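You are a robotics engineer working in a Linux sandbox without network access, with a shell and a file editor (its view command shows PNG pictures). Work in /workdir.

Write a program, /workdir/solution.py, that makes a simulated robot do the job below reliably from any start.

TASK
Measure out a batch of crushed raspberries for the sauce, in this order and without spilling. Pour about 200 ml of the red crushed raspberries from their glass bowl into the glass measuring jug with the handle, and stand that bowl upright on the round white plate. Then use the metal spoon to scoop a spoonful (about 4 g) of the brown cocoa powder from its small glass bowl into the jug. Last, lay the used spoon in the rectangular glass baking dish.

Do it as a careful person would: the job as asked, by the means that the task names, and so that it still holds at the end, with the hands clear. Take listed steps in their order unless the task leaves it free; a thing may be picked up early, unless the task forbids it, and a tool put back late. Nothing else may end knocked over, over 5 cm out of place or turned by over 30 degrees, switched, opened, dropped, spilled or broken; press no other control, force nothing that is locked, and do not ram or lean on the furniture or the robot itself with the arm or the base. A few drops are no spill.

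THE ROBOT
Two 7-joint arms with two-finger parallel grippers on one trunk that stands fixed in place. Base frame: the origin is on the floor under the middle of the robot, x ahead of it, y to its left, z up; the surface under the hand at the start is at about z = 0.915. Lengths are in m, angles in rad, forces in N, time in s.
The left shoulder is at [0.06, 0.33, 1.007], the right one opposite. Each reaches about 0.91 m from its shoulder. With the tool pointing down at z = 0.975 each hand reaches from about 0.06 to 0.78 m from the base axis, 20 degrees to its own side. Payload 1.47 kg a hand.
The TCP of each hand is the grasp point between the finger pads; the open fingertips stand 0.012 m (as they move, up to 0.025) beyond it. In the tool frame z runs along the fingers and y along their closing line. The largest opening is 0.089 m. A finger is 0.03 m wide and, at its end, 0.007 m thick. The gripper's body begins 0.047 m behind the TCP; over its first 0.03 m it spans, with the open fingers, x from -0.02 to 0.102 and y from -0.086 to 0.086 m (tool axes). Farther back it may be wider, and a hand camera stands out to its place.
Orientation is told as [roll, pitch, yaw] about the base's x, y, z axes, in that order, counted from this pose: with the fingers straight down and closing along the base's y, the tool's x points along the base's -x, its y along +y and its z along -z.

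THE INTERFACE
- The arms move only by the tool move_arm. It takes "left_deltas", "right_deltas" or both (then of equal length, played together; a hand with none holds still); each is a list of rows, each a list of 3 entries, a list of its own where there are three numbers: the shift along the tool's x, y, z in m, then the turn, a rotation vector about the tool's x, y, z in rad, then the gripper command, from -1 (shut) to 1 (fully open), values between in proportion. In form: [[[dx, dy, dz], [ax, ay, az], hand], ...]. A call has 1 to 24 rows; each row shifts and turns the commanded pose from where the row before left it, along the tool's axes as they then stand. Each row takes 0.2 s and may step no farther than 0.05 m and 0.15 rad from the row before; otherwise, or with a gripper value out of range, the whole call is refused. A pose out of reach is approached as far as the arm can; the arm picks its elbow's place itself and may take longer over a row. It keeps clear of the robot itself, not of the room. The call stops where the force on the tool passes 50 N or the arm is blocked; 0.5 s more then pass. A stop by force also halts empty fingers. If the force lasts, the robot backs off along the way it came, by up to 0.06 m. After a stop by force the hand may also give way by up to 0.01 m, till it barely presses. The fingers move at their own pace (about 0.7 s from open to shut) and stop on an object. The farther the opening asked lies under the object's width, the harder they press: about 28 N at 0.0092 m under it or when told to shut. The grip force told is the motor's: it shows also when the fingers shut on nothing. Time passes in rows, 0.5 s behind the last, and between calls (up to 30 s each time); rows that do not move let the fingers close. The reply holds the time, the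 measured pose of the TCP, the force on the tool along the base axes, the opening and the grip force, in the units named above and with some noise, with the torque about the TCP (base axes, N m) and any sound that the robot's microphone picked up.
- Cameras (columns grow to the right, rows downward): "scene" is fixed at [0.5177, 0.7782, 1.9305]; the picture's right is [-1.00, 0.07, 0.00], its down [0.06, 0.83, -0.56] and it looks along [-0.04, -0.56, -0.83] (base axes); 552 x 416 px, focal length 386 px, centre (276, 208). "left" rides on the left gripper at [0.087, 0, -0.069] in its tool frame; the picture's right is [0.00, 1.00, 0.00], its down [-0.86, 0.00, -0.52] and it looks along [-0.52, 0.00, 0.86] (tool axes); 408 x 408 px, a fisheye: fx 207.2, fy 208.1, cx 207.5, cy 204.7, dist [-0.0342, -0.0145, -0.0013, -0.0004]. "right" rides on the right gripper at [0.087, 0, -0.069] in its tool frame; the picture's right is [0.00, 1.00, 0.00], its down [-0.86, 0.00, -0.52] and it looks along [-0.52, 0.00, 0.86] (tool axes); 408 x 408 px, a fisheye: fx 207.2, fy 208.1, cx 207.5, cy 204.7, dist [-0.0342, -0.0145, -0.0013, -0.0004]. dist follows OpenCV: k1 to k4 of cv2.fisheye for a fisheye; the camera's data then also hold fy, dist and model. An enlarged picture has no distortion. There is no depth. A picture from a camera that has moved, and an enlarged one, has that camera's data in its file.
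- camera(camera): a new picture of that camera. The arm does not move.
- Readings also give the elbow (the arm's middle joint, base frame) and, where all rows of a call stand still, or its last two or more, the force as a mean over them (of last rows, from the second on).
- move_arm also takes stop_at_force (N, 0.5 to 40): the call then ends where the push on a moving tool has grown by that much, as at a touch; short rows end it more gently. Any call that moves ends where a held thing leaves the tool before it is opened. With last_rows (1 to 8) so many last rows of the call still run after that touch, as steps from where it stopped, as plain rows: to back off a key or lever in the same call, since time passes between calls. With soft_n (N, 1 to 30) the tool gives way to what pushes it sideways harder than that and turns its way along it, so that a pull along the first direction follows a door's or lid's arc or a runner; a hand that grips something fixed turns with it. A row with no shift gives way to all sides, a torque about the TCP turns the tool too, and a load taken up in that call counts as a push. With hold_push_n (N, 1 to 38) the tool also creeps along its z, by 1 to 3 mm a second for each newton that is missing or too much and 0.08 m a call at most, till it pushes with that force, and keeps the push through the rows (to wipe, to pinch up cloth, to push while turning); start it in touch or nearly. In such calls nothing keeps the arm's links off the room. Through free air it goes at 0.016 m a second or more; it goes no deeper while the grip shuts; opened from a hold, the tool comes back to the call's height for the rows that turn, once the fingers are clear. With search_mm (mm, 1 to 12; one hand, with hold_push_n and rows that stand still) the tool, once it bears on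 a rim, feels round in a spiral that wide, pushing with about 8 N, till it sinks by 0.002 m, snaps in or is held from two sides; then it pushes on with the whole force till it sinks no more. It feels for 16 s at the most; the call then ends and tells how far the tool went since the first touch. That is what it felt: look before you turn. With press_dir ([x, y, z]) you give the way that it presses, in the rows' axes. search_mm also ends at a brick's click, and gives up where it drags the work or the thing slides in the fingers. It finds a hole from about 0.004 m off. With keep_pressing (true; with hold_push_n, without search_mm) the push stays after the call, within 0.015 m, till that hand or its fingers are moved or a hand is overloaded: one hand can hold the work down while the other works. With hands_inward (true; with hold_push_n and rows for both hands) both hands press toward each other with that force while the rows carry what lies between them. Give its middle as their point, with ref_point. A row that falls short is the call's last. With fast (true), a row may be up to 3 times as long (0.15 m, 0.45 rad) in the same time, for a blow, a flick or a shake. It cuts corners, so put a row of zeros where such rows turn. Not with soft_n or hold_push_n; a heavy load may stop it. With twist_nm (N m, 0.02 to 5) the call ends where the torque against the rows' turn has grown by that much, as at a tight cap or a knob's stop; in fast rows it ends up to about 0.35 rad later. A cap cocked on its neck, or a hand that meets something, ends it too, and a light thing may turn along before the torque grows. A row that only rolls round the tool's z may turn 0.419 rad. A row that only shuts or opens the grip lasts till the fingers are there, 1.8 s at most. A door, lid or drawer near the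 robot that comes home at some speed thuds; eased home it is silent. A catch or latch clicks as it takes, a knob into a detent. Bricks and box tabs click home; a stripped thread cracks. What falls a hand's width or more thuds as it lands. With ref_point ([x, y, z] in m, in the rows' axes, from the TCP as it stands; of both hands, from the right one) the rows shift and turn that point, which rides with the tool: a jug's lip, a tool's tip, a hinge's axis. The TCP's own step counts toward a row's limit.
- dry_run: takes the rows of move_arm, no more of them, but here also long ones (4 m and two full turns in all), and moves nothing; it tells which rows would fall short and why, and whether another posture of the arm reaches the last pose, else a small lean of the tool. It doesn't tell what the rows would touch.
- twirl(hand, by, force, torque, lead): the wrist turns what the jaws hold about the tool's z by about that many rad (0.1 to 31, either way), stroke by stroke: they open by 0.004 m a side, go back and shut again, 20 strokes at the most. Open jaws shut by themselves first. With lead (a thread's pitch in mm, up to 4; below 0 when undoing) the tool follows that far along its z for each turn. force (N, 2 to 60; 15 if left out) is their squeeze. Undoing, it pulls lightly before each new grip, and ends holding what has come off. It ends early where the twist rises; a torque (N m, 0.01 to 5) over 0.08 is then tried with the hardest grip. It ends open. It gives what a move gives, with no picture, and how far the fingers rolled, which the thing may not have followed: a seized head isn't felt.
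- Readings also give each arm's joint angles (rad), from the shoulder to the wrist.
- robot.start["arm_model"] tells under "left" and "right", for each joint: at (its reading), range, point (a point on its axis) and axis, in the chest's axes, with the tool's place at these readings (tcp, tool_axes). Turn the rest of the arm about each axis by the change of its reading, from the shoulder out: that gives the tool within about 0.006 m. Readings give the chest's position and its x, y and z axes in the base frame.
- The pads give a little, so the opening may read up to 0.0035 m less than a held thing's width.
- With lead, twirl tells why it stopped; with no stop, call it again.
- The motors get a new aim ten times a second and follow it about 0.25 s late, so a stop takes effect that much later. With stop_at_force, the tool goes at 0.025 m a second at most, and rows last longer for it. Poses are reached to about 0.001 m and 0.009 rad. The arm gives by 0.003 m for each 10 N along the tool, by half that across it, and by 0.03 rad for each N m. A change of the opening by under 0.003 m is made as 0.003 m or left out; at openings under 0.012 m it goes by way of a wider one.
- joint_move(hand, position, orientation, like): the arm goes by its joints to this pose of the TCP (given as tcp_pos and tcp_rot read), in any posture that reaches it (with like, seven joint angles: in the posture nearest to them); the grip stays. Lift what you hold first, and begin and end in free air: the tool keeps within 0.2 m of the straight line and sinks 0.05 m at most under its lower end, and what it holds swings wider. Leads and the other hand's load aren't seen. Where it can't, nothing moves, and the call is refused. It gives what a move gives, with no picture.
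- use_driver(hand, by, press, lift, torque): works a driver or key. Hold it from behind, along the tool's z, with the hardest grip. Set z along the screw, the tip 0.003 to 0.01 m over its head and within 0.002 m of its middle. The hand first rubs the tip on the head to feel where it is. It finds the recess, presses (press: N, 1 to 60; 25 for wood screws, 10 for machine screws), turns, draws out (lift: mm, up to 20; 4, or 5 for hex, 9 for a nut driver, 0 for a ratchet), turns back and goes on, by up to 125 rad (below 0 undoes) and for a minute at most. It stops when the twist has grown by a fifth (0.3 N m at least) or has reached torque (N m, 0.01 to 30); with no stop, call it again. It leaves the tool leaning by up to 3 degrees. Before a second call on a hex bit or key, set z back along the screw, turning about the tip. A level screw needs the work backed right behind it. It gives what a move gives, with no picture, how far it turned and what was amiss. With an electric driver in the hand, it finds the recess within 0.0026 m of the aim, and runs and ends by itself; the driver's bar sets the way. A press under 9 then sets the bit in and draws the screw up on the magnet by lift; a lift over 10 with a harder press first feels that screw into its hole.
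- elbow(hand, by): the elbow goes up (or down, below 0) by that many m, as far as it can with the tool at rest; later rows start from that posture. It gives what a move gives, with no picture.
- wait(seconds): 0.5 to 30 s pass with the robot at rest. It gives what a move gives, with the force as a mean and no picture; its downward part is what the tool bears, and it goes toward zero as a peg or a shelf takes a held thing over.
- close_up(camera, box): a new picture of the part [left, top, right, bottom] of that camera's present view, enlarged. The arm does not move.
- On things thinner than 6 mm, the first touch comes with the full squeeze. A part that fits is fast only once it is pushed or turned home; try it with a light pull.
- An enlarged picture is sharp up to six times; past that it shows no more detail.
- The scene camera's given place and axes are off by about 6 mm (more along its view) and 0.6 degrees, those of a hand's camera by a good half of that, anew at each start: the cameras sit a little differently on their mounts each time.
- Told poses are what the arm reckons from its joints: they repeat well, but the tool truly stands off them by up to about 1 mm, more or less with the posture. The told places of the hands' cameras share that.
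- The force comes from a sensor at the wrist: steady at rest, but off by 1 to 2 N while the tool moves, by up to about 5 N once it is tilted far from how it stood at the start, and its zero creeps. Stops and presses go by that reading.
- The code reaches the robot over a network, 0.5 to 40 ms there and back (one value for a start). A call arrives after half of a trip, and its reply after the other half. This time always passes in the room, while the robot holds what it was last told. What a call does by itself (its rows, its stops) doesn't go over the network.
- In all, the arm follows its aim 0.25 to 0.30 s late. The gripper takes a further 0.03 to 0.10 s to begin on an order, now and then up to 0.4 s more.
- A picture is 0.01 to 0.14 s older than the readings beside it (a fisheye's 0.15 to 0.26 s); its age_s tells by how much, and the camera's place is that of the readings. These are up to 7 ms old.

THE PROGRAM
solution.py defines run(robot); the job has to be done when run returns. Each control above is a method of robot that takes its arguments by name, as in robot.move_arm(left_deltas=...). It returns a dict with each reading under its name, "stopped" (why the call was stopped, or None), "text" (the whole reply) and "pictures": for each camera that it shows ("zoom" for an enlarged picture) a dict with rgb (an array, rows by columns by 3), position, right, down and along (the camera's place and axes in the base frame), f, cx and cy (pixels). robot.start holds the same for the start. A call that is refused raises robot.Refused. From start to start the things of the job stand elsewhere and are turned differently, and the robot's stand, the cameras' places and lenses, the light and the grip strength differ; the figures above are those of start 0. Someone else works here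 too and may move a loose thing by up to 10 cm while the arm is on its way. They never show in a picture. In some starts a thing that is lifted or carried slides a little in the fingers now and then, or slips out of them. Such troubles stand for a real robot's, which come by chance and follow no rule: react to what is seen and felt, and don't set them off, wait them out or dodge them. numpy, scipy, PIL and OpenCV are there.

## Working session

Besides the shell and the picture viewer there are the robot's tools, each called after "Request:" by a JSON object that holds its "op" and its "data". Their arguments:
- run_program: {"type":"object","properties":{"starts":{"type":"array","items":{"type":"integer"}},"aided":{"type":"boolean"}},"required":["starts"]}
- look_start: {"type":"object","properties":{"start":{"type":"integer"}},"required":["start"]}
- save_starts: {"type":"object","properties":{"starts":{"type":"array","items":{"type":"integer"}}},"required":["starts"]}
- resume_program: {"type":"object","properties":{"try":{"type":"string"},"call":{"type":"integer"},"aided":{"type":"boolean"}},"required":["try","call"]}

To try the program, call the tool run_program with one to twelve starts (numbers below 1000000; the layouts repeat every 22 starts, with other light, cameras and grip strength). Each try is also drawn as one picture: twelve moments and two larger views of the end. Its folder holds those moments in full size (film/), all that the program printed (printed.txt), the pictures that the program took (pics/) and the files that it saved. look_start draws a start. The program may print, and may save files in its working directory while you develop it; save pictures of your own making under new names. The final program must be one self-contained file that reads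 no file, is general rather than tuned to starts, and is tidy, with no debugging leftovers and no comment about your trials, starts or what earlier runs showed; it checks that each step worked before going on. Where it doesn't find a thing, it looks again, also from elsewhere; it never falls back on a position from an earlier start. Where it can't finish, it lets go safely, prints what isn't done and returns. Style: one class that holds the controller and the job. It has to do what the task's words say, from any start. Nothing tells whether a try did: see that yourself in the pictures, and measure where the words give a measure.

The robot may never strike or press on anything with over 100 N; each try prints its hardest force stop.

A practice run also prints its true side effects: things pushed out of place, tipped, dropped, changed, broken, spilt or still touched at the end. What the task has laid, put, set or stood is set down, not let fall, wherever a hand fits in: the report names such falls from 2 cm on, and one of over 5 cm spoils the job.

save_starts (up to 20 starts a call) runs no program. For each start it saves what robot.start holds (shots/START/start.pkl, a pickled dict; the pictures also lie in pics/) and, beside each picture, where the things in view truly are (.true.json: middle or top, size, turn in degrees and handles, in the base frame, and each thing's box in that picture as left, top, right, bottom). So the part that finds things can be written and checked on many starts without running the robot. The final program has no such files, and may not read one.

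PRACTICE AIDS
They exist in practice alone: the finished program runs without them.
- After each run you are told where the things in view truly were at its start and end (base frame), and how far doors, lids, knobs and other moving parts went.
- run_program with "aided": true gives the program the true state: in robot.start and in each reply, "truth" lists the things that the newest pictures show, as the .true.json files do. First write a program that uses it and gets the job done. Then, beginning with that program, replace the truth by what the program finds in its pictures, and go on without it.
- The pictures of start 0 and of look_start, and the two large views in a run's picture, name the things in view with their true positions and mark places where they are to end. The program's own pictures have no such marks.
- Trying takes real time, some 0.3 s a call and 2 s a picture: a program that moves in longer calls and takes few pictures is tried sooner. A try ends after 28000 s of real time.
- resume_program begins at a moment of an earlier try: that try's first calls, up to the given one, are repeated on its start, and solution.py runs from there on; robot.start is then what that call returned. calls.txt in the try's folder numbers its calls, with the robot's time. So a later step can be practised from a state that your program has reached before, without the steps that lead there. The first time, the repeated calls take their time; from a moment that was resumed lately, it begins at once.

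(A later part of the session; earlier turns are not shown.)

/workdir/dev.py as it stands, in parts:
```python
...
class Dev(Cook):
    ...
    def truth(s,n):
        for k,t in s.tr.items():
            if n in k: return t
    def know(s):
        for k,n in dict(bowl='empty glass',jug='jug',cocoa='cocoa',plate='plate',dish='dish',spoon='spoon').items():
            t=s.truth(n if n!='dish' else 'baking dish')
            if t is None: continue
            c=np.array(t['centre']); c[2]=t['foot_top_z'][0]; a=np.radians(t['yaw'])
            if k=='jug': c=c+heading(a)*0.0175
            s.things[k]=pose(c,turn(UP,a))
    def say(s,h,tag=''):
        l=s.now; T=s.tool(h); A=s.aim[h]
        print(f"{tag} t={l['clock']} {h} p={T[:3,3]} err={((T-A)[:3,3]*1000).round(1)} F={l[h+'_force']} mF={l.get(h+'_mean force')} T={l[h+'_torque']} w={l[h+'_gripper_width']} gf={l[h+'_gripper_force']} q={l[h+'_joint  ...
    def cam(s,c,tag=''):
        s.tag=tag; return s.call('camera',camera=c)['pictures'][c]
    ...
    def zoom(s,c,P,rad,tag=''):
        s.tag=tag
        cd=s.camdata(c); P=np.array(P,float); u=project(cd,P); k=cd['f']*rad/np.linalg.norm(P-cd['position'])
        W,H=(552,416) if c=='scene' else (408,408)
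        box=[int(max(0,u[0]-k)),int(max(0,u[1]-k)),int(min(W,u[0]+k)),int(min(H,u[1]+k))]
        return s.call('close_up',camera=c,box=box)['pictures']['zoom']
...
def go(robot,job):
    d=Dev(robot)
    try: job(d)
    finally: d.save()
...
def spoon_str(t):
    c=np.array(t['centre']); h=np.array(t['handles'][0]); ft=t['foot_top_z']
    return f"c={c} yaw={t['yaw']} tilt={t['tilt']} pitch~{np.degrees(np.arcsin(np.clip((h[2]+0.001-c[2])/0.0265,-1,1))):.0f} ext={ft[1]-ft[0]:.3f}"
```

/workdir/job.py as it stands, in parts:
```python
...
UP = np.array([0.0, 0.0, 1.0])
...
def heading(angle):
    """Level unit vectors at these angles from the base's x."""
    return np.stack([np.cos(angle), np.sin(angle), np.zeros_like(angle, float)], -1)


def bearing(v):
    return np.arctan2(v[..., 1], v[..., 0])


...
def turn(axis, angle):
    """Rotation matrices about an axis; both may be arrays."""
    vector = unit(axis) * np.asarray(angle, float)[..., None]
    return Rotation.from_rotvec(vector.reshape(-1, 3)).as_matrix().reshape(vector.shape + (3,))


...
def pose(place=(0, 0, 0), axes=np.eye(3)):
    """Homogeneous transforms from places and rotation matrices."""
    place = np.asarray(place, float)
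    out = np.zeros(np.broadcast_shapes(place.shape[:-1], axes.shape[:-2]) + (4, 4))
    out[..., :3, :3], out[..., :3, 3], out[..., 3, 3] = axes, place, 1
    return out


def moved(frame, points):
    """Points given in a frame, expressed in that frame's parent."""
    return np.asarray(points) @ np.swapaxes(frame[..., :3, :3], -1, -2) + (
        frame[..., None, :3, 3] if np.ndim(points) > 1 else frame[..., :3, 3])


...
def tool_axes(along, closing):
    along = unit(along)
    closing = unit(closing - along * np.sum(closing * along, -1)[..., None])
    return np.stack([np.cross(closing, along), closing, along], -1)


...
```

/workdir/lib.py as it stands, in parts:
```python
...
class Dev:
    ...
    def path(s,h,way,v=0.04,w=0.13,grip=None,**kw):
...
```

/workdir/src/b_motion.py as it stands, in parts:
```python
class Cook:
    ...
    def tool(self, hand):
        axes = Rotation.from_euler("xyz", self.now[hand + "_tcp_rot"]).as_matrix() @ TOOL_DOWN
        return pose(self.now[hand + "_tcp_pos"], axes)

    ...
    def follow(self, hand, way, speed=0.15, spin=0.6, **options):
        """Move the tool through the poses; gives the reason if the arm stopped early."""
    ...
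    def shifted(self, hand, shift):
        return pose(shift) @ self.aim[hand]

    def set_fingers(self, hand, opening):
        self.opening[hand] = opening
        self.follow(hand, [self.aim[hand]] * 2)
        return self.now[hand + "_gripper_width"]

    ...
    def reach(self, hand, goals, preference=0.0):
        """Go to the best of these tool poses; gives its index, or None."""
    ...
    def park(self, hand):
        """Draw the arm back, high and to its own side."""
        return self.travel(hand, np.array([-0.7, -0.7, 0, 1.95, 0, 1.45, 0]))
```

```bash
cd /workdir; cat src/b_motion.py
```

```text
class Cook:
    """Holds the controller and the job."""

    def __init__(self, robot):
        self.robot = robot
        self.now = dict(robot.start)
        self.chest = np.array(self.now["chest position"])
        self.aim = {hand: self.tool(hand) for hand in HANDS}
        self.opening = {hand: min(self.now[hand + "_gripper_width"], 0.089) for hand in HANDS}
        self.load = {hand: np.zeros((0, 4)) for hand in HANDS}
        self.things = {}
        self.posts = np.zeros((0, 4))
        self.random = np.random.default_rng(0)

    # ---------------------------------------------------------------- readings

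    def call(self, control, **arguments):
        reply = getattr(self.robot, control)(**arguments)
        self.now.update(reply)
        return reply

    def tool(self, hand):
        axes = Rotation.from_euler("xyz", self.now[hand + "_tcp_rot"]).as_matrix() @ TOOL_DOWN
        return pose(self.now[hand + "_tcp_pos"], axes)

    def joints(self, hand):
        return np.array(self.now[hand + "_joint angles"])

    def lift_force(self, hand, seconds=1.0):
        """The mean upward force on the tool at rest."""
        return self.call("wait", seconds=seconds)[hand + "_mean force"][2]

    # -------------------------------------------------------------- arm model

    def forward(self, hand, q):
        """Tool poses, joint places and joint axes for rows of joint angles."""
        model = self.robot.start["arm_model"][hand]
        change = np.atleast_2d(q) - model["at"]
        axes, shift = np.tile(np.eye(3), (len(change), 1, 1)), np.tile(self.chest, (len(change), 1))
        places, hinges = np.empty((2, len(change), 7, 3))
        for i, (point, axis) in enumerate(zip(np.array(model["point"]), unit(model["axis"]))):
            places[:, i], hinges[:, i] = axes @ point + shift, axes @ axis
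            cross, angle = np.cross(np.eye(3), axis), change[:, i, None, None]
            axes = axes @ (np.eye(3) + np.sin(angle) * cross + (1 - np.cos(angle)) * (cross @ cross))
            shift = places[:, i] - axes @ point
        return pose(axes @ model["tcp"] + shift, axes @ np.transpose(model["tool_axes"])), places, hinges

    def limits(self, hand):
        return np.transpose(self.robot.start["arm_model"][hand]["range"])

    def solve(self, hand, goals, q, steps, raise_elbow=0.0):
        """Joint angles near q that reach the goals, found as the arm finds them, and by how much they miss."""
        low, high = self.limits(hand)
        for step in range(steps + 1):
            tool, places, hinges = self.forward(hand, q)
            twist = goals[..., :3, :3] @ np.swapaxes(tool[:, :3, :3], 1, 2)
            sine = (twist[:, [2, 0, 1], [1, 2, 0]] - twist[:, [1, 2, 0], [2, 0, 1]]) / 2
            angle = np.arctan2(length(sine), (np.trace(twist, axis1=1, axis2=2) - 1) / 2)
            error = np.c_[goals[..., :3, 3] - tool[:, :3, 3], 0.3 * unit(sine) * angle[:, None]]
            if step == steps:
                return q, length(error)
            error *= np.minimum(1, 0.12 / (length(error) + 1e-9))[:, None]
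            columns = np.concatenate([np.cross(hinges, tool[:, None, :3, 3] - places), 0.3 * hinges], 2)
            jacobian = np.swapaxes(columns, 1, 2)
            wish = -raise_elbow * q * [0, 0, 1, 0, 0, 0, 0] * (step < steps - 4)
            rest = error[..., None] - jacobian @ wish[..., None]
            change = columns @ np.linalg.solve(jacobian @ columns + 1e-4 * np.eye(6), rest)
            q = np.clip(q + wish + change[..., 0], low + 0.03, high - 0.03)

    def postures(self, hand, goals):
        """Elbow-up postures for tool poses, and by how much they miss."""
        sign = -1 if hand == "left" else 1
        toward = bearing(goals[:, :3, 3] - 0.2 * goals[:, :3, 2] - self.shoulder(hand))
        q = np.tile([0, -0.1, 0, 1.6, 0, 1.4, 0.0], (len(goals), 1))
        q[:, 0] = sign * toward
        rest = np.swapaxes(self.forward(hand, q)[0][:, :3, :3], 1, 2) @ goals[:, :3, :3]
        q[:, 6] = sign * np.arctan2(rest[:, 1, 0] - rest[:, 0, 1], rest[:, 0, 0] + rest[:, 1, 1])
        return self.solve(hand, goals, q, 24, 0.3)

    def shoulder(self, hand):
        return self.chest + self.robot.start["arm_model"][hand]["point"][0]

    def balls(self, hand, q, opening=None, load=None):
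        """Centres and radii of balls over the arm, the hand, the fingers and what they hold."""
        tool, places, hinges = self.forward(hand, q)
        opening = self.opening[hand] if opening is None else opening
        side, tip = opening / 2 + 0.005, self.fingertip(opening) - 0.008
        fingers = [[x, s * y, z, r] for s in (-1, 1) for x, y, z, r in (
            (-0.008, side, tip, 0.008), (0.008, side, tip, 0.008), (0, side + 0.004, -0.015, 0.014),
            (0, side / 2 + 0.045, -0.05, 0.016))]
        own = np.r_[HAND_BALLS, fingers, self.load[hand] if load is None else load]
        shoulder, elbow, wrist = places[:, 1], places[:, 3], places[:, 5]
        forearm = hinges[:, 4] * np.sum((elbow - wrist) * hinges[:, 4], -1)[:, None]
        links = [(shoulder + elbow) / 2, elbow] + [wrist + share * forearm for share in (0.75, 0.5, 0.25, 0)]
        radii = np.r_[0.075, 0.085, 0.065, 0.055, 0.055, 0.062, own[:, 3]]
        return np.concatenate([np.stack(links, 1), moved(tool, own[:, :3])], 1), radii

    @staticmethod
    def fingertip(opening):
        """How far the fingertips stand beyond the TCP."""
        return np.interp(opening, [0, 0.025, 0.04, 0.089], [0.025, 0.0245, 0.023, 0.012])

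    def room(self, centres, skip=()):
        """Distances from points to the nearest thing on the counter."""
        nearest = np.full(centres.shape[:-1], 1.0)
        for name, thing in self.things.items():
            if name in skip or name == "spoon":
                continue
            offset = centres - thing[:3, 3]
            if name == "dish":
                sideways = length(np.maximum(np.abs((offset @ thing[:3, :3])[..., :2]) - DISH_HALF, 0))
                above = offset[..., 2] - DISH_HEIGHT
            else:
                sideways, above = length(offset[..., :2]) - ROUND[name][0] - 0.003, offset[..., 2] - ROUND[name][1]
            if name == "jug":
                for end, radius in ((-0.095, 0.026), (0.062, 0.026)):
                    sideways = np.minimum(sideways, length((offset - end * thing[:3, 0])[..., :2]) - radius)
            nearest = np.minimum(nearest, np.hypot(np.maximum(sideways, 0), np.maximum(above, 0))
                                 + np.minimum(np.maximum(sideways, above), 0))
        for post in self.posts:
            nearest = np.minimum(nearest, length(centres - post[:3]) - post[3])
        return nearest

    def clearance(self, hand, q, touching=(), opening=None, load=None, alone=False):
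        """The least gap between the arm and the room; the fingers and their load may touch what is named."""
        centres, radii = self.balls(hand, q, opening, load)
        tips = 6 + len(HAND_BALLS)
        gaps = np.c_[self.room(centres[:, :tips]), self.room(centres[:, tips:], touching)]
        floor = centres[..., 2] - COUNTER
        floor[:, 0] = 1
        if "counter" in touching:
            floor[:, tips:] = 1
        gaps = np.minimum(gaps, floor) - radii
        gaps[:, :6] -= 0.015
        other = HANDS[hand == "left"]
        for top, radius in ((self.chest + [-0.03, 0, 1], 0.06), (self.shoulder(hand), 0.075)):
            offset = centres[:, 5:] - top
            offset[..., 2] = np.maximum(offset[..., 2], 0)
            gaps[:, 5:] = np.minimum(gaps[:, 5:], length(offset) - radius - radii[5:])
        own = length(centres[:, 6:, None] - centres[:, None, :4]) - radii[6:, None] - radii[:4]
        least = np.minimum(gaps.min(1), own.min((1, 2)) + 0.01)
        if not alone:
            theirs, their_radii = self.balls(other, self.joints(other))
            apart = length(centres[:, :, None] - theirs[0]) - radii[:, None] - their_radii
            least = np.minimum(least, apart.min((1, 2)) - 0.01)
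        return least

    def merit(self, hand, q, miss, **around):
        """How good postures are: positive where they reach their pose, within the joints' range and clear."""
        low, high = self.limits(hand)
        spare = np.minimum(q - low, high - q)
        spare[:, 3] = np.minimum(spare[:, 3], 2 * (q[:, 3] - 0.4))
        worst = np.minimum(self.clearance(hand, q, **around), 0.1 * (spare.min(1) - 0.1))
        return np.where(miss < 0.002, np.minimum(worst, 0.06), np.minimum(worst, 0) - miss)

    def rehearse(self, hand, q, way, **around):
        """Follow a way (poses, or rows of poses) in thought; gives the last postures and the least merit."""
        q = np.tile(q, (len(way[-1]), 1)) if np.ndim(q) == 1 and np.ndim(way[-1]) == 3 else np.atleast_2d(q)
        least = np.full(len(q), np.inf)
        for goals in way:
            q, miss = self.solve(hand, goals, q, 5)
            least = np.minimum(least, self.merit(hand, q, miss, **around))
        return q, least

    # ----------------------------------------------------------------- moving

    def rows(self, hand, way, speed, spin):
        """Rows for move_arm that lead through the poses at these speeds (m/s, rad/s)."""
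        grip = float(np.clip(self.opening[hand] / 0.0445 - 1, -1, 1))
        rows, last = [], self.aim[hand]
        for goal in way:
            count = max(length(goal[:3, 3] - last[:3, 3]) / min(0.2 * speed, 0.048),
                        length(turn_vector(last[:3, :3].T @ goal[:3, :3])) / min(0.2 * spin, 0.145))
            count, first = max(1, int(np.ceil(count - 1e-6))), last
            for i in range(count):
                following = between(first, goal, (i + 1) / count)
                step = np.linalg.inv(last) @ following
                rows.append(([step[:3, 3].tolist(), turn_vector(step[:3, :3]).tolist(), grip], following))
                last = following
        return rows

    def follow(self, hand, way, speed=0.15, spin=0.6, **options):
        """Move the tool through the poses; gives the reason if the arm stopped early."""
        rows = self.rows(hand, way, speed, spin)
        for first in range(0, len(rows), 24):
            part = rows[first:first + 24]
            reply = self.call("move_arm", **{hand + "_deltas": [row for row, _ in part]}, **options)
            self.aim[hand] = part[-1][1]
            off = length(self.tool(hand)[:3, 3] - self.aim[hand][:3, 3])
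            if reply["stopped"] or off > 0.012:
                self.aim[hand] = self.tool(hand)
                return reply["stopped"] or "the arm fell short"
        return None

    def shifted(self, hand, shift):
        return pose(shift) @ self.aim[hand]

    def set_fingers(self, hand, opening):
        self.opening[hand] = opening
        self.follow(hand, [self.aim[hand]] * 2)
        return self.now[hand + "_gripper_width"]

    def joint_way(self, hand, goal):
        """Postures through which the arm gets to the goal in free air, or None."""
        start = self.joints(hand)
        needed = min(0.02, self.clearance(hand, np.array([start, goal])).min() - 0.004)

        def free(a, b):
            shares = np.linspace(0, 1, 3 + int(np.abs(b - a).max() / 0.06))[:, None]
            return self.clearance(hand, a + shares * (b - a)).min() >= needed

        if free(start, goal):
            return [start, goal]
        low, high = self.limits(hand)
        for attempt in range(400):
            spread = self.random.normal(size=7) * (0.1 + attempt / 600) * [1, 1, 0.3, 1, 0.6, 1, 1]
            lifted = spread + np.array([0, -0.3, 0, -0.2, 0, 0.4, 0]) * self.random.uniform(0, 1.5)
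            shares = ((0.5,), (0.1, 0.9))[attempt % 2]
            stops = [start] + [np.clip(start + s * (goal - start) + lifted, low + 0.1, high - 0.1) for s in shares]
            if all(free(a, b) for a, b in zip(stops, stops[1:] + [goal])):
                return stops + [goal]
        return None

    def travel(self, hand, goal):
        """Go to a posture by short joint moves along a checked way."""
        stops = self.joint_way(hand, goal)
        if stops is None:
            return False
        for a, b in zip(stops, stops[1:]):
            count = int(np.ceil(max(np.abs(b - a)[:6].max() / 0.9, abs(b - a)[6] / 1.8, 0.01)))
            for i in range(count):
                q = a + (b - a) * (i + 1) / count
                target = self.forward(hand, q)[0][0]
                angles = Rotation.from_matrix(target[:3, :3] @ TOOL_DOWN).as_euler("xyz")
                try:
                    reply = self.call("joint_move", hand=hand, position=target[:3, 3].tolist(),
                                      orientation=angles.tolist(), like=q.tolist())
                except self.robot.Refused:
                    return False
                self.aim[hand] = self.tool(hand)
                if reply["stopped"]:
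                    return False
        return True

    def reach(self, hand, goals, preference=0.0):
        """Go to the best of these tool poses; gives its index, or None."""
        goals = np.reshape(goals, (-1, 4, 4))
        q, miss = self.postures(hand, goals)
        merit = self.merit(hand, q, miss)
        score = np.minimum(merit, 0.04) + preference - 0.002 * np.abs(q - self.joints(hand)).max(1)
        for i in np.argsort(-np.where(merit > 0.005, score, -1))[:3]:
            if merit[i] > 0.005 and self.travel(hand, q[i]):
                return i
        return None

    def park(self, hand):
        """Draw the arm back, high and to its own side."""
        return self.travel(hand, np.array([-0.7, -0.7, 0, 1.95, 0, 1.45, 0]))
```

```bash
cd /workdir; cat dev.py; cat solution.py; cat build.sh; ls tools runs; cat tools/mont.py tools/lay.py
```

```text
import sys,pickle,time,os
from job import *
np.set_printoptions(precision=4,suppress=True,linewidth=200)
class Dev(Cook):
    def __init__(s,robot):
        if 'arm_model' not in robot.start: robot.start['arm_model']=pickle.load(open('/workdir/shots/0/start.pkl','rb'))['arm_model']
        super().__init__(robot); s.log=[]; s.tr={}; s.note(robot.start)
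    def note(s,r):
        for t in r.get('truth',[]) or []: s.tr[t['name']]=t
    def call(s,c,**a):
        try: r=super().call(c,**a)
        except s.robot.Refused as e: print('REFUSED',c,e); raise
        s.note(r)
        if r.get('stopped'): print('   STOP',c,r['stopped'][:130])
        for k,p in (r.get('pictures') or {}).items():
            s.log.append(dict(tag=getattr(s,'tag',''),cam=a.get('camera'),kind=k,pic=p,truth=dict(s.tr),state={k:v for k,v in s.now.items() if k not in('pictures','text','truth','arm_model')}))
        return r
    def truth(s,n):
        for k,t in s.tr.items():
            if n in k: return t
    def know(s):
        for k,n in dict(bowl='empty glass',jug='jug',cocoa='cocoa',plate='plate',dish='dish',spoon='spoon').items():
            t=s.truth(n if n!='dish' else 'baking dish')
            if t is None: continue
            c=np.array(t['centre']); c[2]=t['foot_top_z'][0]; a=np.radians(t['yaw'])
            if k=='jug': c=c+heading(a)*0.0175
            s.things[k]=pose(c,turn(UP,a))
    def say(s,h,tag=''):
        l=s.now; T=s.tool(h); A=s.aim[h]
        print(f"{tag} t={l['clock']} {h} p={T[:3,3]} err={((T-A)[:3,3]*1000).round(1)} F={l[h+'_force']} mF={l.get(h+'_mean force')} T={l[h+'_torque']} w={l[h+'_gripper_width']} gf={l[h+'_gripper_force']} q={l[h+'_joint angles']}")
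    def cam(s,c,tag=''):
        s.tag=tag; return s.call('camera',camera=c)['pictures'][c]
    def camdata(s,c):
        if c=='scene':
            if not hasattr(s,'scene_'): s.scene_=(s.robot.start.get('pictures') or {}).get('scene') or s.cam('scene')
            return s.scene_
        T=s.tool(c); A=T[:3,:3]@LENS_AXES
        return dict(position=moved(T,LENS),right=A[:,0],down=A[:,1],along=A[:,2],f=207.2,fy=208.1,cx=207.5,cy=204.7,dist=[-0.0342,-0.0145,-0.0013,-0.0004],model='fisheye')
    def zoom(s,c,P,rad,tag=''):
        s.tag=tag
        cd=s.camdata(c); P=np.array(P,float); u=project(cd,P); k=cd['f']*rad/np.linalg.norm(P-cd['position'])
        W,H=(552,416) if c=='scene' else (408,408)
        box=[int(max(0,u[0]-k)),int(max(0,u[1]-k)),int(min(W,u[0]+k)),int(min(H,u[1]+k))]
        return s.call('close_up',camera=c,box=box)['pictures']['zoom']
    def save(s): pickle.dump(s.log,open('log.pkl','wb'))
    def eye(s,h,eye,target):
        a=unit(np.array(target)-eye); G=[]
        d0=unit(np.cross(a,np.cross(a,UP+[1e-3,0,0])))
        for r in np.arange(0,6.28,0.3927):
            d=turn(a,r)@d0; R=Rotation.from_matrix(np.c_[np.cross(d,a),d,a]@LENS_AXES.T).as_matrix()
            G.append(pose(np.array(eye)-R@LENS,R))
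        i=s.reach(h,np.array(G),0.01*np.cos(np.arange(0,6.28,0.3927)))
        if i is None: print('NO VIEW',h,eye)
        return i
def go(robot,job):
    d=Dev(robot)
    try: job(d)
    finally: d.save()
class Fake:
    Refused=RuntimeError
    def __init__(s,n):
        import json
        s.start=pickle.load(open(f'/workdir/shots/{n}/start.pkl','rb'))
        s.start['truth']=[t for c in ('left','right','scene') for t in json.load(open(f'/workdir/shots/{n}/pics/000_{c}.true.json'))['things']]
def spoon_str(t):
    c=np.array(t['centre']); h=np.array(t['handles'][0]); ft=t['foot_top_z']
    return f"c={c} yaw={t['yaw']} tilt={t['tilt']} pitch~{np.degrees(np.arcsin(np.clip((h[2]+0.001-c[2])/0.0265,-1,1))):.0f} ext={ft[1]-ft[0]:.3f}"
import sys; sys.path.insert(0,'/workdir')
from dev import *
def run(robot): go(robot,job)
def job(d):
    d.know()
    h='right'
    d.park('left')
    for k,(lean,back) in enumerate([(0,0.0),(0,0.015),(0,0.026),(0,0.04),(10,0.01),(10,0.026),(25,0.0),(25,0.015),(25,0.026)]):
        t=d.truth('spoon'); S=np.array(t['centre']); u=heading(np.radians(t['yaw']))
        print('=====',lean,back)
        lean=np.radians(lean); z=-UP*np.cos(lean)+u*np.sin(lean); R=tool_axes(z,np.cross(-UP,u))
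        d.set_fingers(h,0.025)
        G=S-u*back-u*0.025*np.sin(lean); G[2]=0.947
        if k==0: d.reach(h,pose(G+UP*0.06,R))
        d.follow(h,[pose(G+UP*0.02,R),pose(G,R)],speed=0.08); d.follow(h,[pose(G-UP*0.012,R)],speed=0.01,stop_at_force=3); G=d.tool(h)[:3,3]
        d.set_fingers(h,0)
        d.follow(h,[pose(G+UP*0.04,R)],speed=0.05); print('lift',d.now[h+'_gripper_width'],d.now[h+'_gripper_force'],spoon_str(d.truth('spoon')))
        ax=np.cross(UP,u); Q=turn(ax,np.radians(14)); H=S+u*0.063-UP*0.009
        T0=pose(H,Q)@pose(-H)@pose(G,R)
        d.follow(h,[pose(UP*0.006)@T0],speed=0.05); f0=d.lift_force(h); o=[]
        for dz in (0,0.002,0.004,0.007,0.01,0.014):
            d.follow(h,[pose(-UP*dz)@T0],speed=0.01); o.append((round(d.lift_force(h,0.6)-f0,2),d.truth('spoon')['tilt']))
        print(o)
        d.follow(h,[pose(UP*0.03)@T0,pose(G+UP*0.03,R)],speed=0.05); print('after',spoon_str(d.truth('spoon')))
        d.follow(h,[pose(G+UP*0.003,R)],speed=0.05); d.set_fingers(h,0.025); d.follow(h,[pose(G+UP*0.03,R)])
#!/bin/sh
cat /workdir/src/*.py > /workdir/job.py
runs:
003_start21
005_start0
006_start0
007_start0
008_start0
009_start20
010_start20
011_start20
011_start42
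012_start42
012_start8

tools:
lay.py
mont.py
t1.py
t2.py
t3.py
import cv2,numpy as np,sys
def mont(files,out,cols=3,scale=1.0,label=True):
    ims=[]
    for f in files:
        im=cv2.imread(f) if isinstance(f,str) else f
        if scale!=1: im=cv2.resize(im,None,fx=scale,fy=scale,interpolation=cv2.INTER_CUBIC if scale>1 else cv2.INTER_AREA)
        else: im=im.copy()
        if label and isinstance(f,str): cv2.putText(im,f.split('/')[-1][:-4],(3,14),0,0.5,(0,255,255),1)
        ims.append(im)
    h=max(i.shape[0] for i in ims); w=max(i.shape[1] for i in ims)
    ims=[cv2.copyMakeBorder(i,0,h-i.shape[0],0,w-i.shape[1],0) for i in ims]
    while len(ims)%cols: ims.append(np.zeros_like(ims[0]))
    cv2.imwrite(out,np.vstack([np.hstack(ims[i:i+cols]) for i in range(0,len(ims),cols)]))
if __name__=='__main__':
    mont(sys.argv[3:],'/workdir/view/a.png',int(sys.argv[1]),float(sys.argv[2]))
import json,pickle,sys
for s in map(int,sys.argv[1:]):
    th={}
    for c in ['left','right','scene']:
        for t in json.load(open(f'shots/{s}/pics/000_{c}.true.json'))['things']:
            if 'size' in t or t['name'] not in th: th[t['name']]=t
    st=pickle.load(open(f'shots/{s}/start.pkl','rb'))
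    print('---',s,'L',st['left_tcp_pos'],'R',st['right_tcp_pos'],'cam',st['pictures']['scene']['position'],st['pictures']['scene']['f'])
    o=''
    for n,t in sorted(th.items()):
        if 'size' in t: o+=f"  {n.split()[-1]}:{t['centre'][0]},{t['centre'][1]}"+(f" y{t['yaw']:.0f}" if n.split()[-1] in('dish','jug','spoon') else '')+(f" TILT{t['tilt']} {t['centre']}" if t['tilt'] else '')+(f" h{t['handles'][0][:2]}" if n.split()[-1] in('jug','spoon') else '')
        else: o+='\n      '+str(t)
    print(o)
```

View /workdir/start0/pics/000_scene.png

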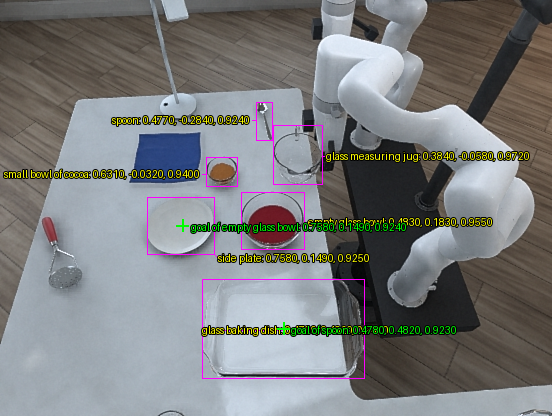

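```bash
cd /workdir; python3 tools/lay.py $(seq 0 21) | cut -c1-330 | grep -v "^      "; python3 -c "
import json
for t in json.load(open('shots/0/pics/000_scene.true.json'))['things']: print(t)"
```

```text
--- 0 L [0.3566, 0.1625, 1.238] R [0.3075, -0.0893, 1.2927] cam [0.5177 0.7782 1.9305] 385.5
  bowl:0.483,0.183  dish:0.478,0.482 y-5  jug:0.384,-0.058 y85 h[0.376, -0.152]  plate:0.758,0.149  cocoa:0.631,-0.032  spoon:0.477,-0.284 y-81 h[0.473, -0.258]
--- 1 L [0.3659, 0.1392, 1.2381] R [0.3475, -0.1795, 1.2691] cam [1.2241 0.3882 1.9856] 445.3
  bowl:0.507,0.059  dish:0.543,0.387 y-73  jug:0.468,-0.173 y-1 h[0.374, -0.171]  plate:0.883,0.161  cocoa:0.675,-0.16  spoon:0.644,-0.429 y126 h[0.66, -0.45]
--- 2 L [0.3617, 0.1507, 1.2379] R [0.3374, -0.1986, 1.2819] cam [1.1566 0.722  2.0664] 571.5
  bowl:0.308,0.099  dish:0.561,0.39 y174  jug:0.38,-0.127 y90 h[0.38, -0.221]  plate:0.746,0.011  cocoa:0.532,-0.118  spoon:0.492,-0.349 y58 h[0.478, -0.371]
--- 3 L [0.3577, 0.1585, 1.2383] R [0.3674, -0.1352, 1.2379] cam [1.1664 0.28   1.8327] 434.5
  bowl:0.45,0.15  dish:0.608,0.399 y-174  jug:0.43,-0.077 y90 h[0.43, -0.171]  plate:0.754,0.044  cocoa:0.582,-0.139  spoon:0.389,-0.3 y19 h[0.364, -0.309]
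--- 4 L [0.2477, 0.2032, 1.3394] R [0.462, -0.0303, 1.2376] cam [0.6624 0.9204 1.9201] 455.5

--- 5 L [0.3866, 0.0555, 1.2381] R [0.263, -0.1825, 1.3106] cam [ 1.0476 -0.4368  1.9655] 408.6
  bowl:0.45,0.019  dish:0.54,0.294 y-2  jug:0.534,-0.229 y-10 h[0.442, -0.212]  plate:0.856,-0.019  cocoa:0.647,-0.392  spoon:0.441,-0.442 y-125 h[0.456, -0.42]
--- 6 L [0.3058, 0.0956, 1.2643] R [0.3257, -0.217, 1.238] cam [ 1.0912 -0.7788  1.6339] 492.5
  bowl:0.55,0.05  dish:0.64,0.285 y-179  jug:0.53,-0.177 y90 h[0.53, -0.271]  plate:0.885,-0.006  cocoa:0.701,-0.149  spoon:0.531,-0.486 y176 h[0.557, -0.487]
--- 7 L [0.31, 0.0816, 1.238] R [0.2838, -0.1492, 1.2776] cam [ 0.7967 -0.6059  1.9735] 427.6
  bowl:0.418,0.068  dish:0.55,0.3 y-180  jug:0.523,-0.235 y-18 h[0.434, -0.206]  plate:0.875,0.025  cocoa:0.672,-0.068  spoon:0.459,-0.475 y141 h[0.48, -0.491]
--- 8 L [0.311, 0.0779, 1.2377] R [0.2716, -0.1701, 1.3084] cam [ 0.4762 -0.7659  1.8541] 386.7
  bowl:0.55,0.05  dish:0.491,0.365 y88  jug:0.463,-0.261 y-120 h[0.51, -0.18]  plate:0.806,0.001  cocoa:0.685,-0.254  spoon:0.628,-0.439 y-89 h[0.628, -0.412]
--- 9 L [0.3037, 0.1052, 1.2752] R [0.3269, -0.2158, 1.238] cam [1.0718 0.3113 1.9914] 488.7
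  bowl:0.55,0.05  dish:0.6,0.3 y180  jug:0.509,-0.163 y-15 h[0.418, -0.139]  plate:0.841,0.04  cocoa:0.7,-0.18  spoon:0.576,-0.549 y26 h[0.552, -0.561]
--- 10 L [0.3163, -0.0504, 1.2381] R [0.2116, -0.2406, 1.3358] cam [ 0.9534 -0.0103  1.8396] 412.1
  bowl:0.495,-0.354  dish:0.707,-0.212 y135  jug:0.32,-0.5 y45 h[0.254, -0.566]  plate:0.643,-0.516  cocoa:0.451,-0.583  spoon:0.13,-0.618 y-162 h[0.155, -0.61]
--- 11 L [0.3751, 0.1131, 1.2381] R [0.3427, -0.1895, 1.2378] cam [ 1.1248 -0.4417  1.8719] 384.8
  bowl:0.582,0.059  dish:0.588,0.409 y97  jug:0.53,-0.177 y90 h[0.53, -0.271]  plate:0.905,-0.021  cocoa:0.689,-0.204  spoon:0.591,-0.357 y173 h[0.617, -0.36]
--- 12 L [0.2992, 0.1138, 1.3079] R [0.3361, -0.2019, 1.2808] cam [ 1.238  -0.2523  1.8895] 467.9
  bowl:0.452,0.086  dish:0.55,0.402 y0  jug:0.417,-0.159 y6 h[0.324, -0.168]  plate:0.755,0.05  cocoa:0.605,-0.216  spoon:0.552,-0.463 y75 h[0.545, -0.488]
--- 13 L [0.3625, 0.1482, 1.238] R [0.3515, -0.1726, 1.238] cam [1.2598 0.0267 1.7703] 435.1
  bowl:0.542,0.082  dish:0.594,0.373 y-165  jug:0.487,-0.135 y-179 h[0.581, -0.134]  plate:0.77,0.09  cocoa:0.68,-0.161  spoon:0.519,-0.318 y-173 h[0.545, -0.315]
--- 14 L [0.2997, 0.1143, 1.3053] R [0.3688, -0.134, 1.2382] cam [1.3577 0.242  1.8076] 445.3
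  bowl:0.55,0.1  dish:0.603,0.37 y-7  jug:0.53,-0.127 y90 h[0.53, -0.221]  plate:0.873,0.065  cocoa:0.671,-0.116  spoon:0.466,-0.412 y85 h[0.464, -0.438]
--- 15 L [0.278, 0.1587, 1.284] R [0.2963, -0.1216, 1.2888] cam [1.2813 0.1225 1.8151] 429.5
  bowl:0.45,0.15  dish:0.636,0.408 y-4  jug:0.43,-0.077 y90 h[0.43, -0.171]  plate:0.798,0.103  cocoa:0.587,-0.072  spoon:0.48,-0.379 y108 h[0.488, -0.404]
--- 16 L [0.3576, 0.1592, 1.2382] R [0.304, -0.1018, 1.3001] cam [ 1.2603 -1.4111  2.0871] 571.5
  bowl:0.689,0.143  dish:0.586,0.447 y-4  jug:0.48,-0.204 y95 h[0.488, -0.297]  plate:0.914,0.146  cocoa:0.505,0.016  spoon:0.544,-0.44 y-88 h[0.543, -0.413]
--- 17 L [0.3132, 0.0668, 1.2383] R [0.3149, -0.2329, 1.2379] cam [ 1.0723 -0.5389  1.8083] 445.1
  bowl:0.554,0.027  dish:0.643,0.298 y-173  jug:0.48,-0.227 y90 h[0.48, -0.321]  plate:0.858,-0.052  cocoa:0.65,-0.23  spoon:0.464,-0.396 y-161 h[0.489, -0.387]
--- 18 L [0.3061, 0.0953, 1.2959] R [0.3563, -0.1621, 1.2379] cam [1.091  0.6278 1.9992] 517.2
  bowl:0.418,0.084  dish:0.453,0.462 y106  jug:0.437,-0.146 y3 h[0.343, -0.151]  plate:0.85,0.092  cocoa:0.636,-0.165  spoon:0.517,-0.422 y-78 h[0.511, -0.396]
--- 19 L [0.2989, 0.1154, 1.2855] R [0.2931, -0.1293, 1.2895] cam [0.9403 0.6415 1.8813] 502.1
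  bowl:0.61,0.074  dish:0.618,0.348 y-8  jug:0.497,-0.134 y-9 h[0.405, -0.118]  plate:0.897,0.005  cocoa:0.7,-0.13  spoon:0.597,-0.384 y22 h[0.573, -0.394]
--- 20 L [0.3114, 0.0752, 1.2381] R [0.317, -0.2294, 1.2381] cam [ 0.8179 -0.532   1.931 ] 398.9
  bowl:0.55,0.05  dish:0.633,0.328 y-172  jug:0.459,-0.178 y87 h[0.454, -0.272]  plate:0.774,-0.011  cocoa:0.692,-0.194  spoon:0.644,-0.384 y-89 h[0.644, -0.357]
--- 21 L [0.2982, 0.2879, 0.9571] R [0.3049, -0.2867, 0.966] cam [ 0.2643 -0.7912  1.9256] 425.0

{'name': 'empty glass bowl', 'centre': [0.483, 0.183, 0.955], 'size': [0.18, 0.175, 0.079], 'yaw': 89.0, 'tilt': 0, 'foot_top_z': [0.915, 0.994], 'box': [241, 192, 304, 249]}
{'name': 'glass measuring jug', 'centre': [0.384, -0.058, 0.972], 'size': [0.211, 0.152, 0.115], 'yaw': 85.0, 'tilt': 0, 'foot_top_z': [0.915, 1.03], 'handles': [[0.376, -0.152, 0.983]], 'box': [273, 125, 322, 184]}
{'name': 'side plate', 'centre': [0.758, 0.149, 0.925], 'size': [0.2, 0.197, 0.02], 'yaw': 93.0, 'tilt': 0, 'foot_top_z': [0.915, 0.935], 'box': [147, 197, 214, 254]}
{'name': 'spoon', 'centre': [0.477, -0.284, 0.924], 'size': [0.189, 0.039, 0.018], 'yaw': -81.0, 'tilt': 0, 'foot_top_z': [0.915, 0.933], 'handles': [[0.473, -0.258, 0.923]], 'box': [256, 102, 272, 140]}
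{'name': 'small bowl of cocoa', 'centre': [0.631, -0.032, 0.94], 'size': [0.1, 0.098, 0.051], 'yaw': -6.0, 'tilt': 0, 'foot_top_z': [0.915, 0.966], 'box': [206, 157, 237, 186]}
{'name': 'glass baking dish', 'centre': [0.478, 0.482, 0.941], 'size': [0.39, 0.24, 0.052], 'yaw': -5.0, 'tilt': 0, 'foot_top_z': [0.915, 0.967], 'handles': [[0.66, 0.468, 0.964], [0.296, 0.496, 0.964]], 'box': [202, 279, 364, 378]}
```

```bash
cd /workdir; cat >> dev.py <<'EOF'
TIP=np.array([0.095,0,0.003])
def spoon_pose(tip,u,P,roll=0):
    R=turn(UP,bearing(u))@turn([0,1,0],np.radians(P))@turn([1,0,0],np.radians(roll))
    return pose(np.array(tip)-R@TIP,R)
def grab_spoon(d,h,lean=30,back=0.022):
    t=d.truth('spoon'); S=np.array(t['centre']); u=heading(np.radians(t['yaw']))
    lean=np.radians(lean); z=-UP*np.cos(lean)+u*np.sin(lean); R=tool_axes(z,np.cross(-UP,u))
    d.set_fingers(h,0.025)
    G=S-u*back-u*0.025*np.sin(lean); G[2]=0.947
    print('reach',d.reach(h,pose(G+UP*0.06,R)))
    d.follow(h,[pose(G+UP*0.02,R),pose(G,R)],speed=0.08); d.follow(h,[pose(G-UP*0.012,R)],speed=0.01,stop_at_force=3)
    d.set_fingers(h,0); d.say(h,'gripped')
    grip=np.linalg.inv(d.tool(h))@pose(S,turn(UP,bearing(u)))
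    d.follow(h,[d.shifted(h,UP*0.12)],speed=0.06); print('lift',spoon_str(d.truth('spoon')))
    return grip
EOF
cat > solution.py <<'EOF'
import sys; sys.path.insert(0,'/workdir')
from dev import *
def run(robot): go(robot,job)
def job(d):
    d.know()
    h='right'
    d.park('left')
    grip=grab_spoon(d,h); ig=np.linalg.inv(grip)
    C=d.things['cocoa'][:3,3].copy(); C[2]=0
    u=heading(np.radians(20))
    def T(x,z,P): return spoon_pose(C+u*x+UP*z,u,P)@ig
    def head(): return moved(d.tool(h)@grip,[0.063,0,0])
    def shot(tag):
        d.zoom(h,head(),0.06,tag); d.zoom('scene',head(),0.08,tag); d.say(h,tag); print('    ',spoon_str(d.truth('spoon')), 'cocoa',d.truth('cocoa')['centre'])
    print(d.reach(h,T(0,1.03,0)))
    shot('above')
    d.follow(h,[T(-0.015,0.99,30),T(-0.015,0.965,55)],speed=0.08); shot('pre')
    way=[(-0.015,0.95,55),(-0.005,0.932,52),(0.010,0.927,45),(0.025,0.929,35),(0.032,0.935,26),(0.035,0.946,17),(0.035,0.961,7),(0.035,0.977,0)]
    for w in way:
        d.follow(h,[T(*w)],speed=0.03,spin=0.4); shot(str(w))
    d.follow(h,[T(0.035,1.03,0)],speed=0.05); shot('up')
    d.cam(h); d.cam('scene')
    # over the bare counter
    C=np.array([0.6,-0.3,0])
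    d.follow(h,[T(0,1.03,0)],speed=0.08); shot('moved')
    for P in (20,35,50,65,80):
        d.follow(h,[T(0,0.98,P)],speed=0.05,spin=0.4); shot('dump%d'%P)
    d.follow(h,[T(0,1.03,0)],speed=0.08); shot('end')
    d.cam(h); d.cam('scene')
EOF
```

```text
(no output)
```

Request:
{"op": "run_program", "data": {"starts": [0], "aided": true}}

```text
start 0: the program ran to its end; ended at 50 s after 69 calls; force stops 0; side effects: spilled 4 ml or g; dessert spoon is still touched; something was spilt; picture: runs/013_start0/film.png
truly, at the start (base frame, m): empty glass bowl middle [0.483, 0.183, 0.955], turned 89.0 degrees; glass measuring jug middle [0.384, -0.058, 0.972], turned 85.0 degrees; side plate middle [0.758, 0.149, 0.925], turned 93.0 degrees; spoon middle [0.477, -0.284, 0.924], turned -81.0 degrees; small bowl of cocoa middle [0.631, -0.032, 0.94], turned -6.0 degrees; glass baking dish middle [0.478, 0.482, 0.941], turned -5.0 degrees
truly, at the end (base frame, m): empty glass bowl middle [0.483, 0.183, 0.955], turned 89.0 degrees; glass measuring jug middle [0.384, -0.058, 0.972], turned 85.0 degrees; side plate middle [0.758, 0.149, 0.925], turned 93.0 degrees; spoon middle [0.51, -0.333, 1.026], turned 20.0 degrees; small bowl of cocoa middle [0.631, -0.032, 0.94], turned -6.0 degrees; glass baking dish middle [0.478, 0.482, 0.941], turned -5.0 degrees; rechargeable work lamp middle [0.792, -0.349, 1.146], turned 76.0 degrees; bowl drawer middle [0.544, -0.155, 0.778], slid to 0.0 (shut 0.0, open 0.39); work lamp button middle [0.855, -0.387, 0.935], slid to -0.0 (shut 0.0, open 0.002); dish cloth middle [0.823, -0.138, 0.918], its own corners [[0.934, -0.252, 0.92], [0.939, -0.035, 0.918], [0.719, -0.028, 0.918], [0.714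, -0.246, 0.918]], 100% lying open
truly, parts that move: bowl drawer slides from 0 (shut) to 390 (open) mm: 0 at the start, 0 to 0 on the way, 0 at the end; work lamp button slides from 0 (shut) to 2 (open) mm: -0 at the start, -0 to -0 on the way, -0 at the end
25, -0.194, 0.459, 0.325]
     c=[ 0.574 -0.053  0.974] yaw=20.0 tilt=1 pitch~2 ext=0.019 cocoa [0.631, -0.032, 0.94]
up t=36.4 right p=[ 0.5425 -0.0636  1.0466] err=[-0.1  0.2 -0.7] F=[-0.6, 0.0, -0.8] mF=[-0.23, -0.18, 0.52] T=[0.0, -0.07, 0.0] w=0.0099 gf=27.6 q=[0.517, -0.105, 0.01, 2.128, -0.155, 0.609, 0.286]
     c=[ 0.574 -0.052  1.026] yaw=20.0 tilt=1 pitch~2 ext=0.019 cocoa [0.631, -0.032, 0.94]
moved t=40.6 right p=[ 0.478  -0.3432  1.0476] err=[-0.7  0.6  0.3] F=[-0.9, 0.3, -0.6] mF=[-0.23, -0.18, 0.52] T=[-0.04, -0.09, -0.02] w=0.0099 gf=27.9 q=[0.361, -0.607, -0.422, 2.503, -0.063, 0.714, -0.361]
     c=[ 0.51  -0.332  1.027] yaw=20.0 tilt=1 pitch~2 ext=0.020 cocoa [0.631, -0.032, 0.94]
dump20 t=42.3 right p=[ 0.4907 -0.3377  1.0406] err=[-0.9  1.4  0.2] F=[-0.4, 0.2, -0.5] mF=[-0.23, -0.18, 0.52] T=[-0.04, -0.03, 0.02] w=0.0099 gf=28.0 q=[0.386, -0.312, -0.38, 2.169, -0.072, 1.103, -0.305]
     c=[ 0.514 -0.33   1.009] yaw=20.0 tilt=21 pitch~22 ext=0.083 cocoa [0.631, -0.032, 0.94]
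dump35 t=43.7 right p=[ 0.5089 -0.3312  1.0685] err=[-1.   1.2  0.4] F=[-0.2, 0.1, -0.3] mF=[-0.23, -0.18, 0.52] T=[-0.02, 0.0, 0.01] w=0.0099 gf=27.8 q=[0.403, -0.033, -0.379, 1.77, -0.045, 1.487, -0.319]
     c=[ 0.524 -0.326  1.032] yaw=20.0 tilt=36 pitch~37 ext=0.124 cocoa [0.631, -0.032, 0.94]
dump50 t=45.1 right p=[ 0.5339 -0.3229  1.0896] err=[-0.5  0.6 -0.3] F=[0.2, -0.1, -0.3] mF=[-0.23, -0.18, 0.52] T=[0.01, 0.03, 0.0] w=0.0099 gf=27.8 q=[0.363, 0.328, -0.382, 1.265, -0.007, 1.897, -0.374]
     c=[ 0.539 -0.321  1.051] yaw=20.0 tilt=50 pitch~52 ext=0.157 cocoa [0.631, -0.032, 0.94]
dump65 t=46.7 right p=[ 0.5543 -0.3147  1.0998] err=[-9.1 -1.7 -4.4] F=[0.6, -0.2, -0.3] mF=[-0.23, -0.18, 0.52] T=[0.02, 0.07, -0.03] w=0.0099 gf=27.8 q=[0.216, 0.815, -0.36, 0.471, 0.035, 2.388, -0.431]
     c=[ 0.552 -0.316  1.06 ] yaw=19.0 tilt=62 pitch~71 ext=0.175 cocoa [0.631, -0.032, 0.94]
dump80 t=47.5 right p=[ 0.5543 -0.3147  1.0998] err=[0. 0. 0.] F=[0.1, -0.2, -0.4] mF=[-0.23, -0.18, 0.52] T=[0.03, 0.02, -0.02] w=0.0099 gf=27.9 q=[0.216, 0.815, -0.36, 0.473, 0.035, 2.388, -0.431]
     c=[ 0.552 -0.316  1.061] yaw=19.0 tilt=62 pitch~65 ext=0.175 cocoa [0.631, -0.032, 0.94]
end t=49.9 right p=[ 0.4783 -0.3439  1.0472] err=[-0.4 -0.1 -0.1] F=[-0.7, 0.1, -0.4] mF=[-0.23, -0.18, 0.52] T=[-0.01, -0.06, -0.01] w=0.0099 gf=28.6 q=[0.4, -0.616, -0.457, 2.503, -0.099, 0.716, -0.337]
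     c=[ 0.51  -0.333  1.026] yaw=20.0 tilt=1 pitch~2 ext=0.021 cocoa [0.631, -0.032, 0.94]
```

```bash
cd /workdir; head -30 runs/013_start0/printed.txt | cut -c1-220; ls runs/013_start0/pics | head -50; python3 tools/mont.py 6 0.6 $(ls runs/013_start0/pics/*.png | grep -v "^.*000_" | head -24)
```

```text
reach 0
   STOP move_arm stopped in row 4 (right hand): the force on the tool changed by as much as was asked; the commanded pose now lies on the row's lin
gripped t=17.9 right p=[ 0.472  -0.2504  0.9443] err=[0.  0.1 0.1] F=[-0.4, 0.0, 0.3] mF=[-0.23, -0.18, 0.52] T=[0.02, -0.05, 0.04] w=0.0099 gf=27.7 q=[0.421, -0.04, 0.023, 2.194, -0.539, 1.203, 2.11]
lift c=[ 0.477 -0.284  1.043] yaw=-81.0 tilt=0 pitch~2 ext=0.018
0
above t=23.0 right p=[ 0.5094 -0.0758  1.0469] err=[0. 0. 0.] F=[-0.8, 0.3, -0.6] mF=[-0.23, -0.18, 0.52] T=[-0.04, -0.09, -0.03] w=0.0099 gf=27.8 q=[0.545, -0.22, -0.003, 2.241, -0.176, 0.613, 0.309]
     c=[ 0.541 -0.065  1.026] yaw=20.0 tilt=0 pitch~2 ext=0.018 cocoa [0.631, -0.032, 0.94]
pre t=25.4 right p=[ 0.5489 -0.0619  1.077 ] err=[0. 0. 0.] F=[0.4, -0.4, -0.4] mF=[-0.23, -0.18, 0.52] T=[0.05, 0.07, -0.02] w=0.0099 gf=27.5 q=[0.487, 0.848, -0.024, 0.429, 0.063, 2.173, 0.148]
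     c=[ 0.556 -0.06   1.038] yaw=19.0 tilt=48 pitch~52 ext=0.153 cocoa [0.631, -0.032, 0.94]
(-0.015, 0.95, 55) t=26.2 right p=[ 0.5488 -0.0619  1.0772] err=[0. 0. 0.] F=[0.2, -0.2, -0.4] mF=[-0.23, -0.18, 0.52] T=[0.03, 0.05, -0.01] w=0.0099 gf=27.6 q=[0.487, 0.846, -0.024, 0.431, 0.063, 2.171, 0.148]
     c=[ 0.556 -0.06   1.039] yaw=20.0 tilt=48 pitch~49 ext=0.153 cocoa [0.631, -0.032, 0.94]
(-0.005, 0.932, 52) t=27.2 right p=[ 0.5495 -0.062   1.0718] err=[0. 0. 0.] F=[0.3, 0.0, -0.2] mF=[-0.23, -0.18, 0.52] T=[-0.01, 0.06, 0.0] w=0.0099 gf=27.4 q=[0.485, 0.859, -0.023, 0.426, 0.066, 2.175, 0.147]
     c=[ 0.556 -0.06   1.033] yaw=20.0 tilt=49 pitch~52 ext=0.154 cocoa [0.631, -0.032, 0.94]
(0.01, 0.927, 45) t=29.3 right p=[ 0.5656 -0.0549  1.0312] err=[-0.5  0.4  0.8] F=[-0.1, -0.1, 0.6] mF=[-0.23, -0.18, 0.52] T=[0.04, -0.03, 0.0] w=0.0099 gf=28.0 q=[0.48, 0.686, 0.009, 0.853, 0.024, 1.864, 0.143]
     c=[ 0.574 -0.052  0.993] yaw=19.0 tilt=45 pitch~46 ext=0.147 cocoa [0.631, -0.032, 0.94]
(0.025, 0.929, 35) t=30.5 right p=[ 0.5644 -0.0561  1.017 ] err=[-0.  -0.2 -0.1] F=[0.1, 0.0, -0.2] mF=[-0.23, -0.18, 0.52] T=[0.01, 0.01, 0.02] w=0.0099 gf=27.9 q=[0.489, 0.433, 0.005, 1.309, 0.009, 1.494, 0.145]
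     c=[ 0.579 -0.051  0.981] yaw=20.0 tilt=36 pitch~37 ext=0.125 cocoa [0.631, -0.032, 0.94]
(0.032, 0.935, 26) t=31.5 right p=[ 0.558  -0.0575  1.0069] err=[-1.2  0.3 -0.2] F=[-0.2, -0.1, -0.6] mF=[-0.23, -0.18, 0.52] T=[0.0, 0.0, 0.0] w=0.0099 gf=27.9 q=[0.503, 0.26, 0.003, 1.613, -0.019, 1.204, 0.164]
     c=[ 0.578 -0.051  0.974] yaw=20.0 tilt=27 pitch~27 ext=0.101 cocoa [0.631, -0.032, 0.94]
(0.035, 0.946, 17) t=32.5 right p=[ 0.5518 -0.0601  1.    ] err=[-0.8  0.1 -0.3] F=[-0.2, 0.1, -0.5] mF=[-0.23, -0.18, 0.52] T=[-0.02, 0.01, 0.0] w=0.0099 gf=28.0 q=[0.511, 0.122, 0.005, 1.864, -0.054, 0.934, 0.195]
     c=[ 0.576 -0.052  0.97 ] yaw=20.0 tilt=17 pitch~20 ext=0.073 cocoa [0.631, -0.032, 0.94]
(0.035, 0.961, 7) t=33.6 right p=[ 0.5454 -0.0626  0.9934] err=[-0.1  0.2 -0.5] F=[-0.7, 0.0, -0.6] mF=[-0.23, -0.18, 0.52] T=[-0.01, -0.06, 0.01] w=0.0099 gf=28.1 q=[0.517, 0.01, 0.005, 2.091, -0.113, 0.653, 0.253]
     c=[ 0.574 -0.052  0.969] yaw=20.0 tilt=8 pitch~9 ext=0.043 cocoa [0.631, -0.032, 0.94]
(0.035, 0.977, 0) t=34.6 right p=[ 0.542  -0.0638  0.9948] err=[-0.6  0.   0.5] F=[-0.4, 0.0, -0.8] mF=[-0.23, -0.18, 0.52] T=[0.01, -0.05, 0.01] w=0.0099 gf=27.9 q=[0.513, -0.052, 0.007, 2.225, -0.194, 0.459, 0.325]
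     c=[ 0.574 -0.053  0.974] yaw=20.0 tilt=1 pitch~2 ext=0.019 cocoa [0.631, -0.032, 0.94]
up t=36.4 right p=[ 0.5425 -0.0636  1.0466] err=[-0.1  0.2 -0.7] F=[-0.6, 0.0, -0.8] mF=[-0.23, -0.18, 0.52] T=[0.0, -0.07, 0.0] w=0.0099 gf=27.6 q=[0.517, -0.105, 0.01, 2.128, -0.155, 0.609, 0.286]
     c=[ 0.574 -0.052  1.026] yaw=20.0 tilt=1 pitch~2 ext=0.019 cocoa [0.631, -0.032, 0.94]
moved t=40.6 right p=[ 0.478  -0.3432  1.0476] err=[-0.7  0.6  0.3] F=[-0.9, 0.3, -0.6] mF=[-0.23, -0.18, 0.52] T=[-0.04, -0.09, -0.02] w=0.0099 gf=27.9 q=[0.361, -0.607, -0.422, 2.503, -0.063, 0.714, -0.361]
     c=[ 0.51  -0.332  1.027] yaw=20.0 tilt=1 pitch~2 ext=0.020 cocoa [0.631, -0.032, 0.94]
dump20 t=42.3 right p=[ 0.4907 -0.3377  1.0406] err=[-0.9  1.4  0.2] F=[-0.4, 0.2, -0.5] mF=[-0.23, -0.18, 0.52] T=[-0.04, -0.03, 0.02] w=0.0099 gf=28.0 q=[0.386, -0.312, -0.38, 2.169, -0.072, 1.103, -0.305]
000_left.json
000_left.png
000_right.json
000_right.png
000_scene.json
000_scene.png
017_zoom.json
017_zoom.png
018_zoom.json
018_zoom.png
020_zoom.json
020_zoom.png
021_zoom.json
021_zoom.png
023_zoom.json
023_zoom.png
024_zoom.json
024_zoom.png
026_zoom.json
026_zoom.png
027_zoom.json
027_zoom.png
030_zoom.json
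030_zoom.png
031_zoom.json
031_zoom.png
033_zoom.json
033_zoom.png
034_zoom.json
034_zoom.png
036_zoom.json
036_zoom.png
037_zoom.json
037_zoom.png
039_zoom.json
039_zoom.png
040_zoom.json
040_zoom.png
042_zoom.json
042_zoom.png
043_zoom.json
043_zoom.png
046_zoom.json
046_zoom.png
047_zoom.json
047_zoom.png
049_zoom.json
049_zoom.png
050_zoom.json
050_zoom.png
```

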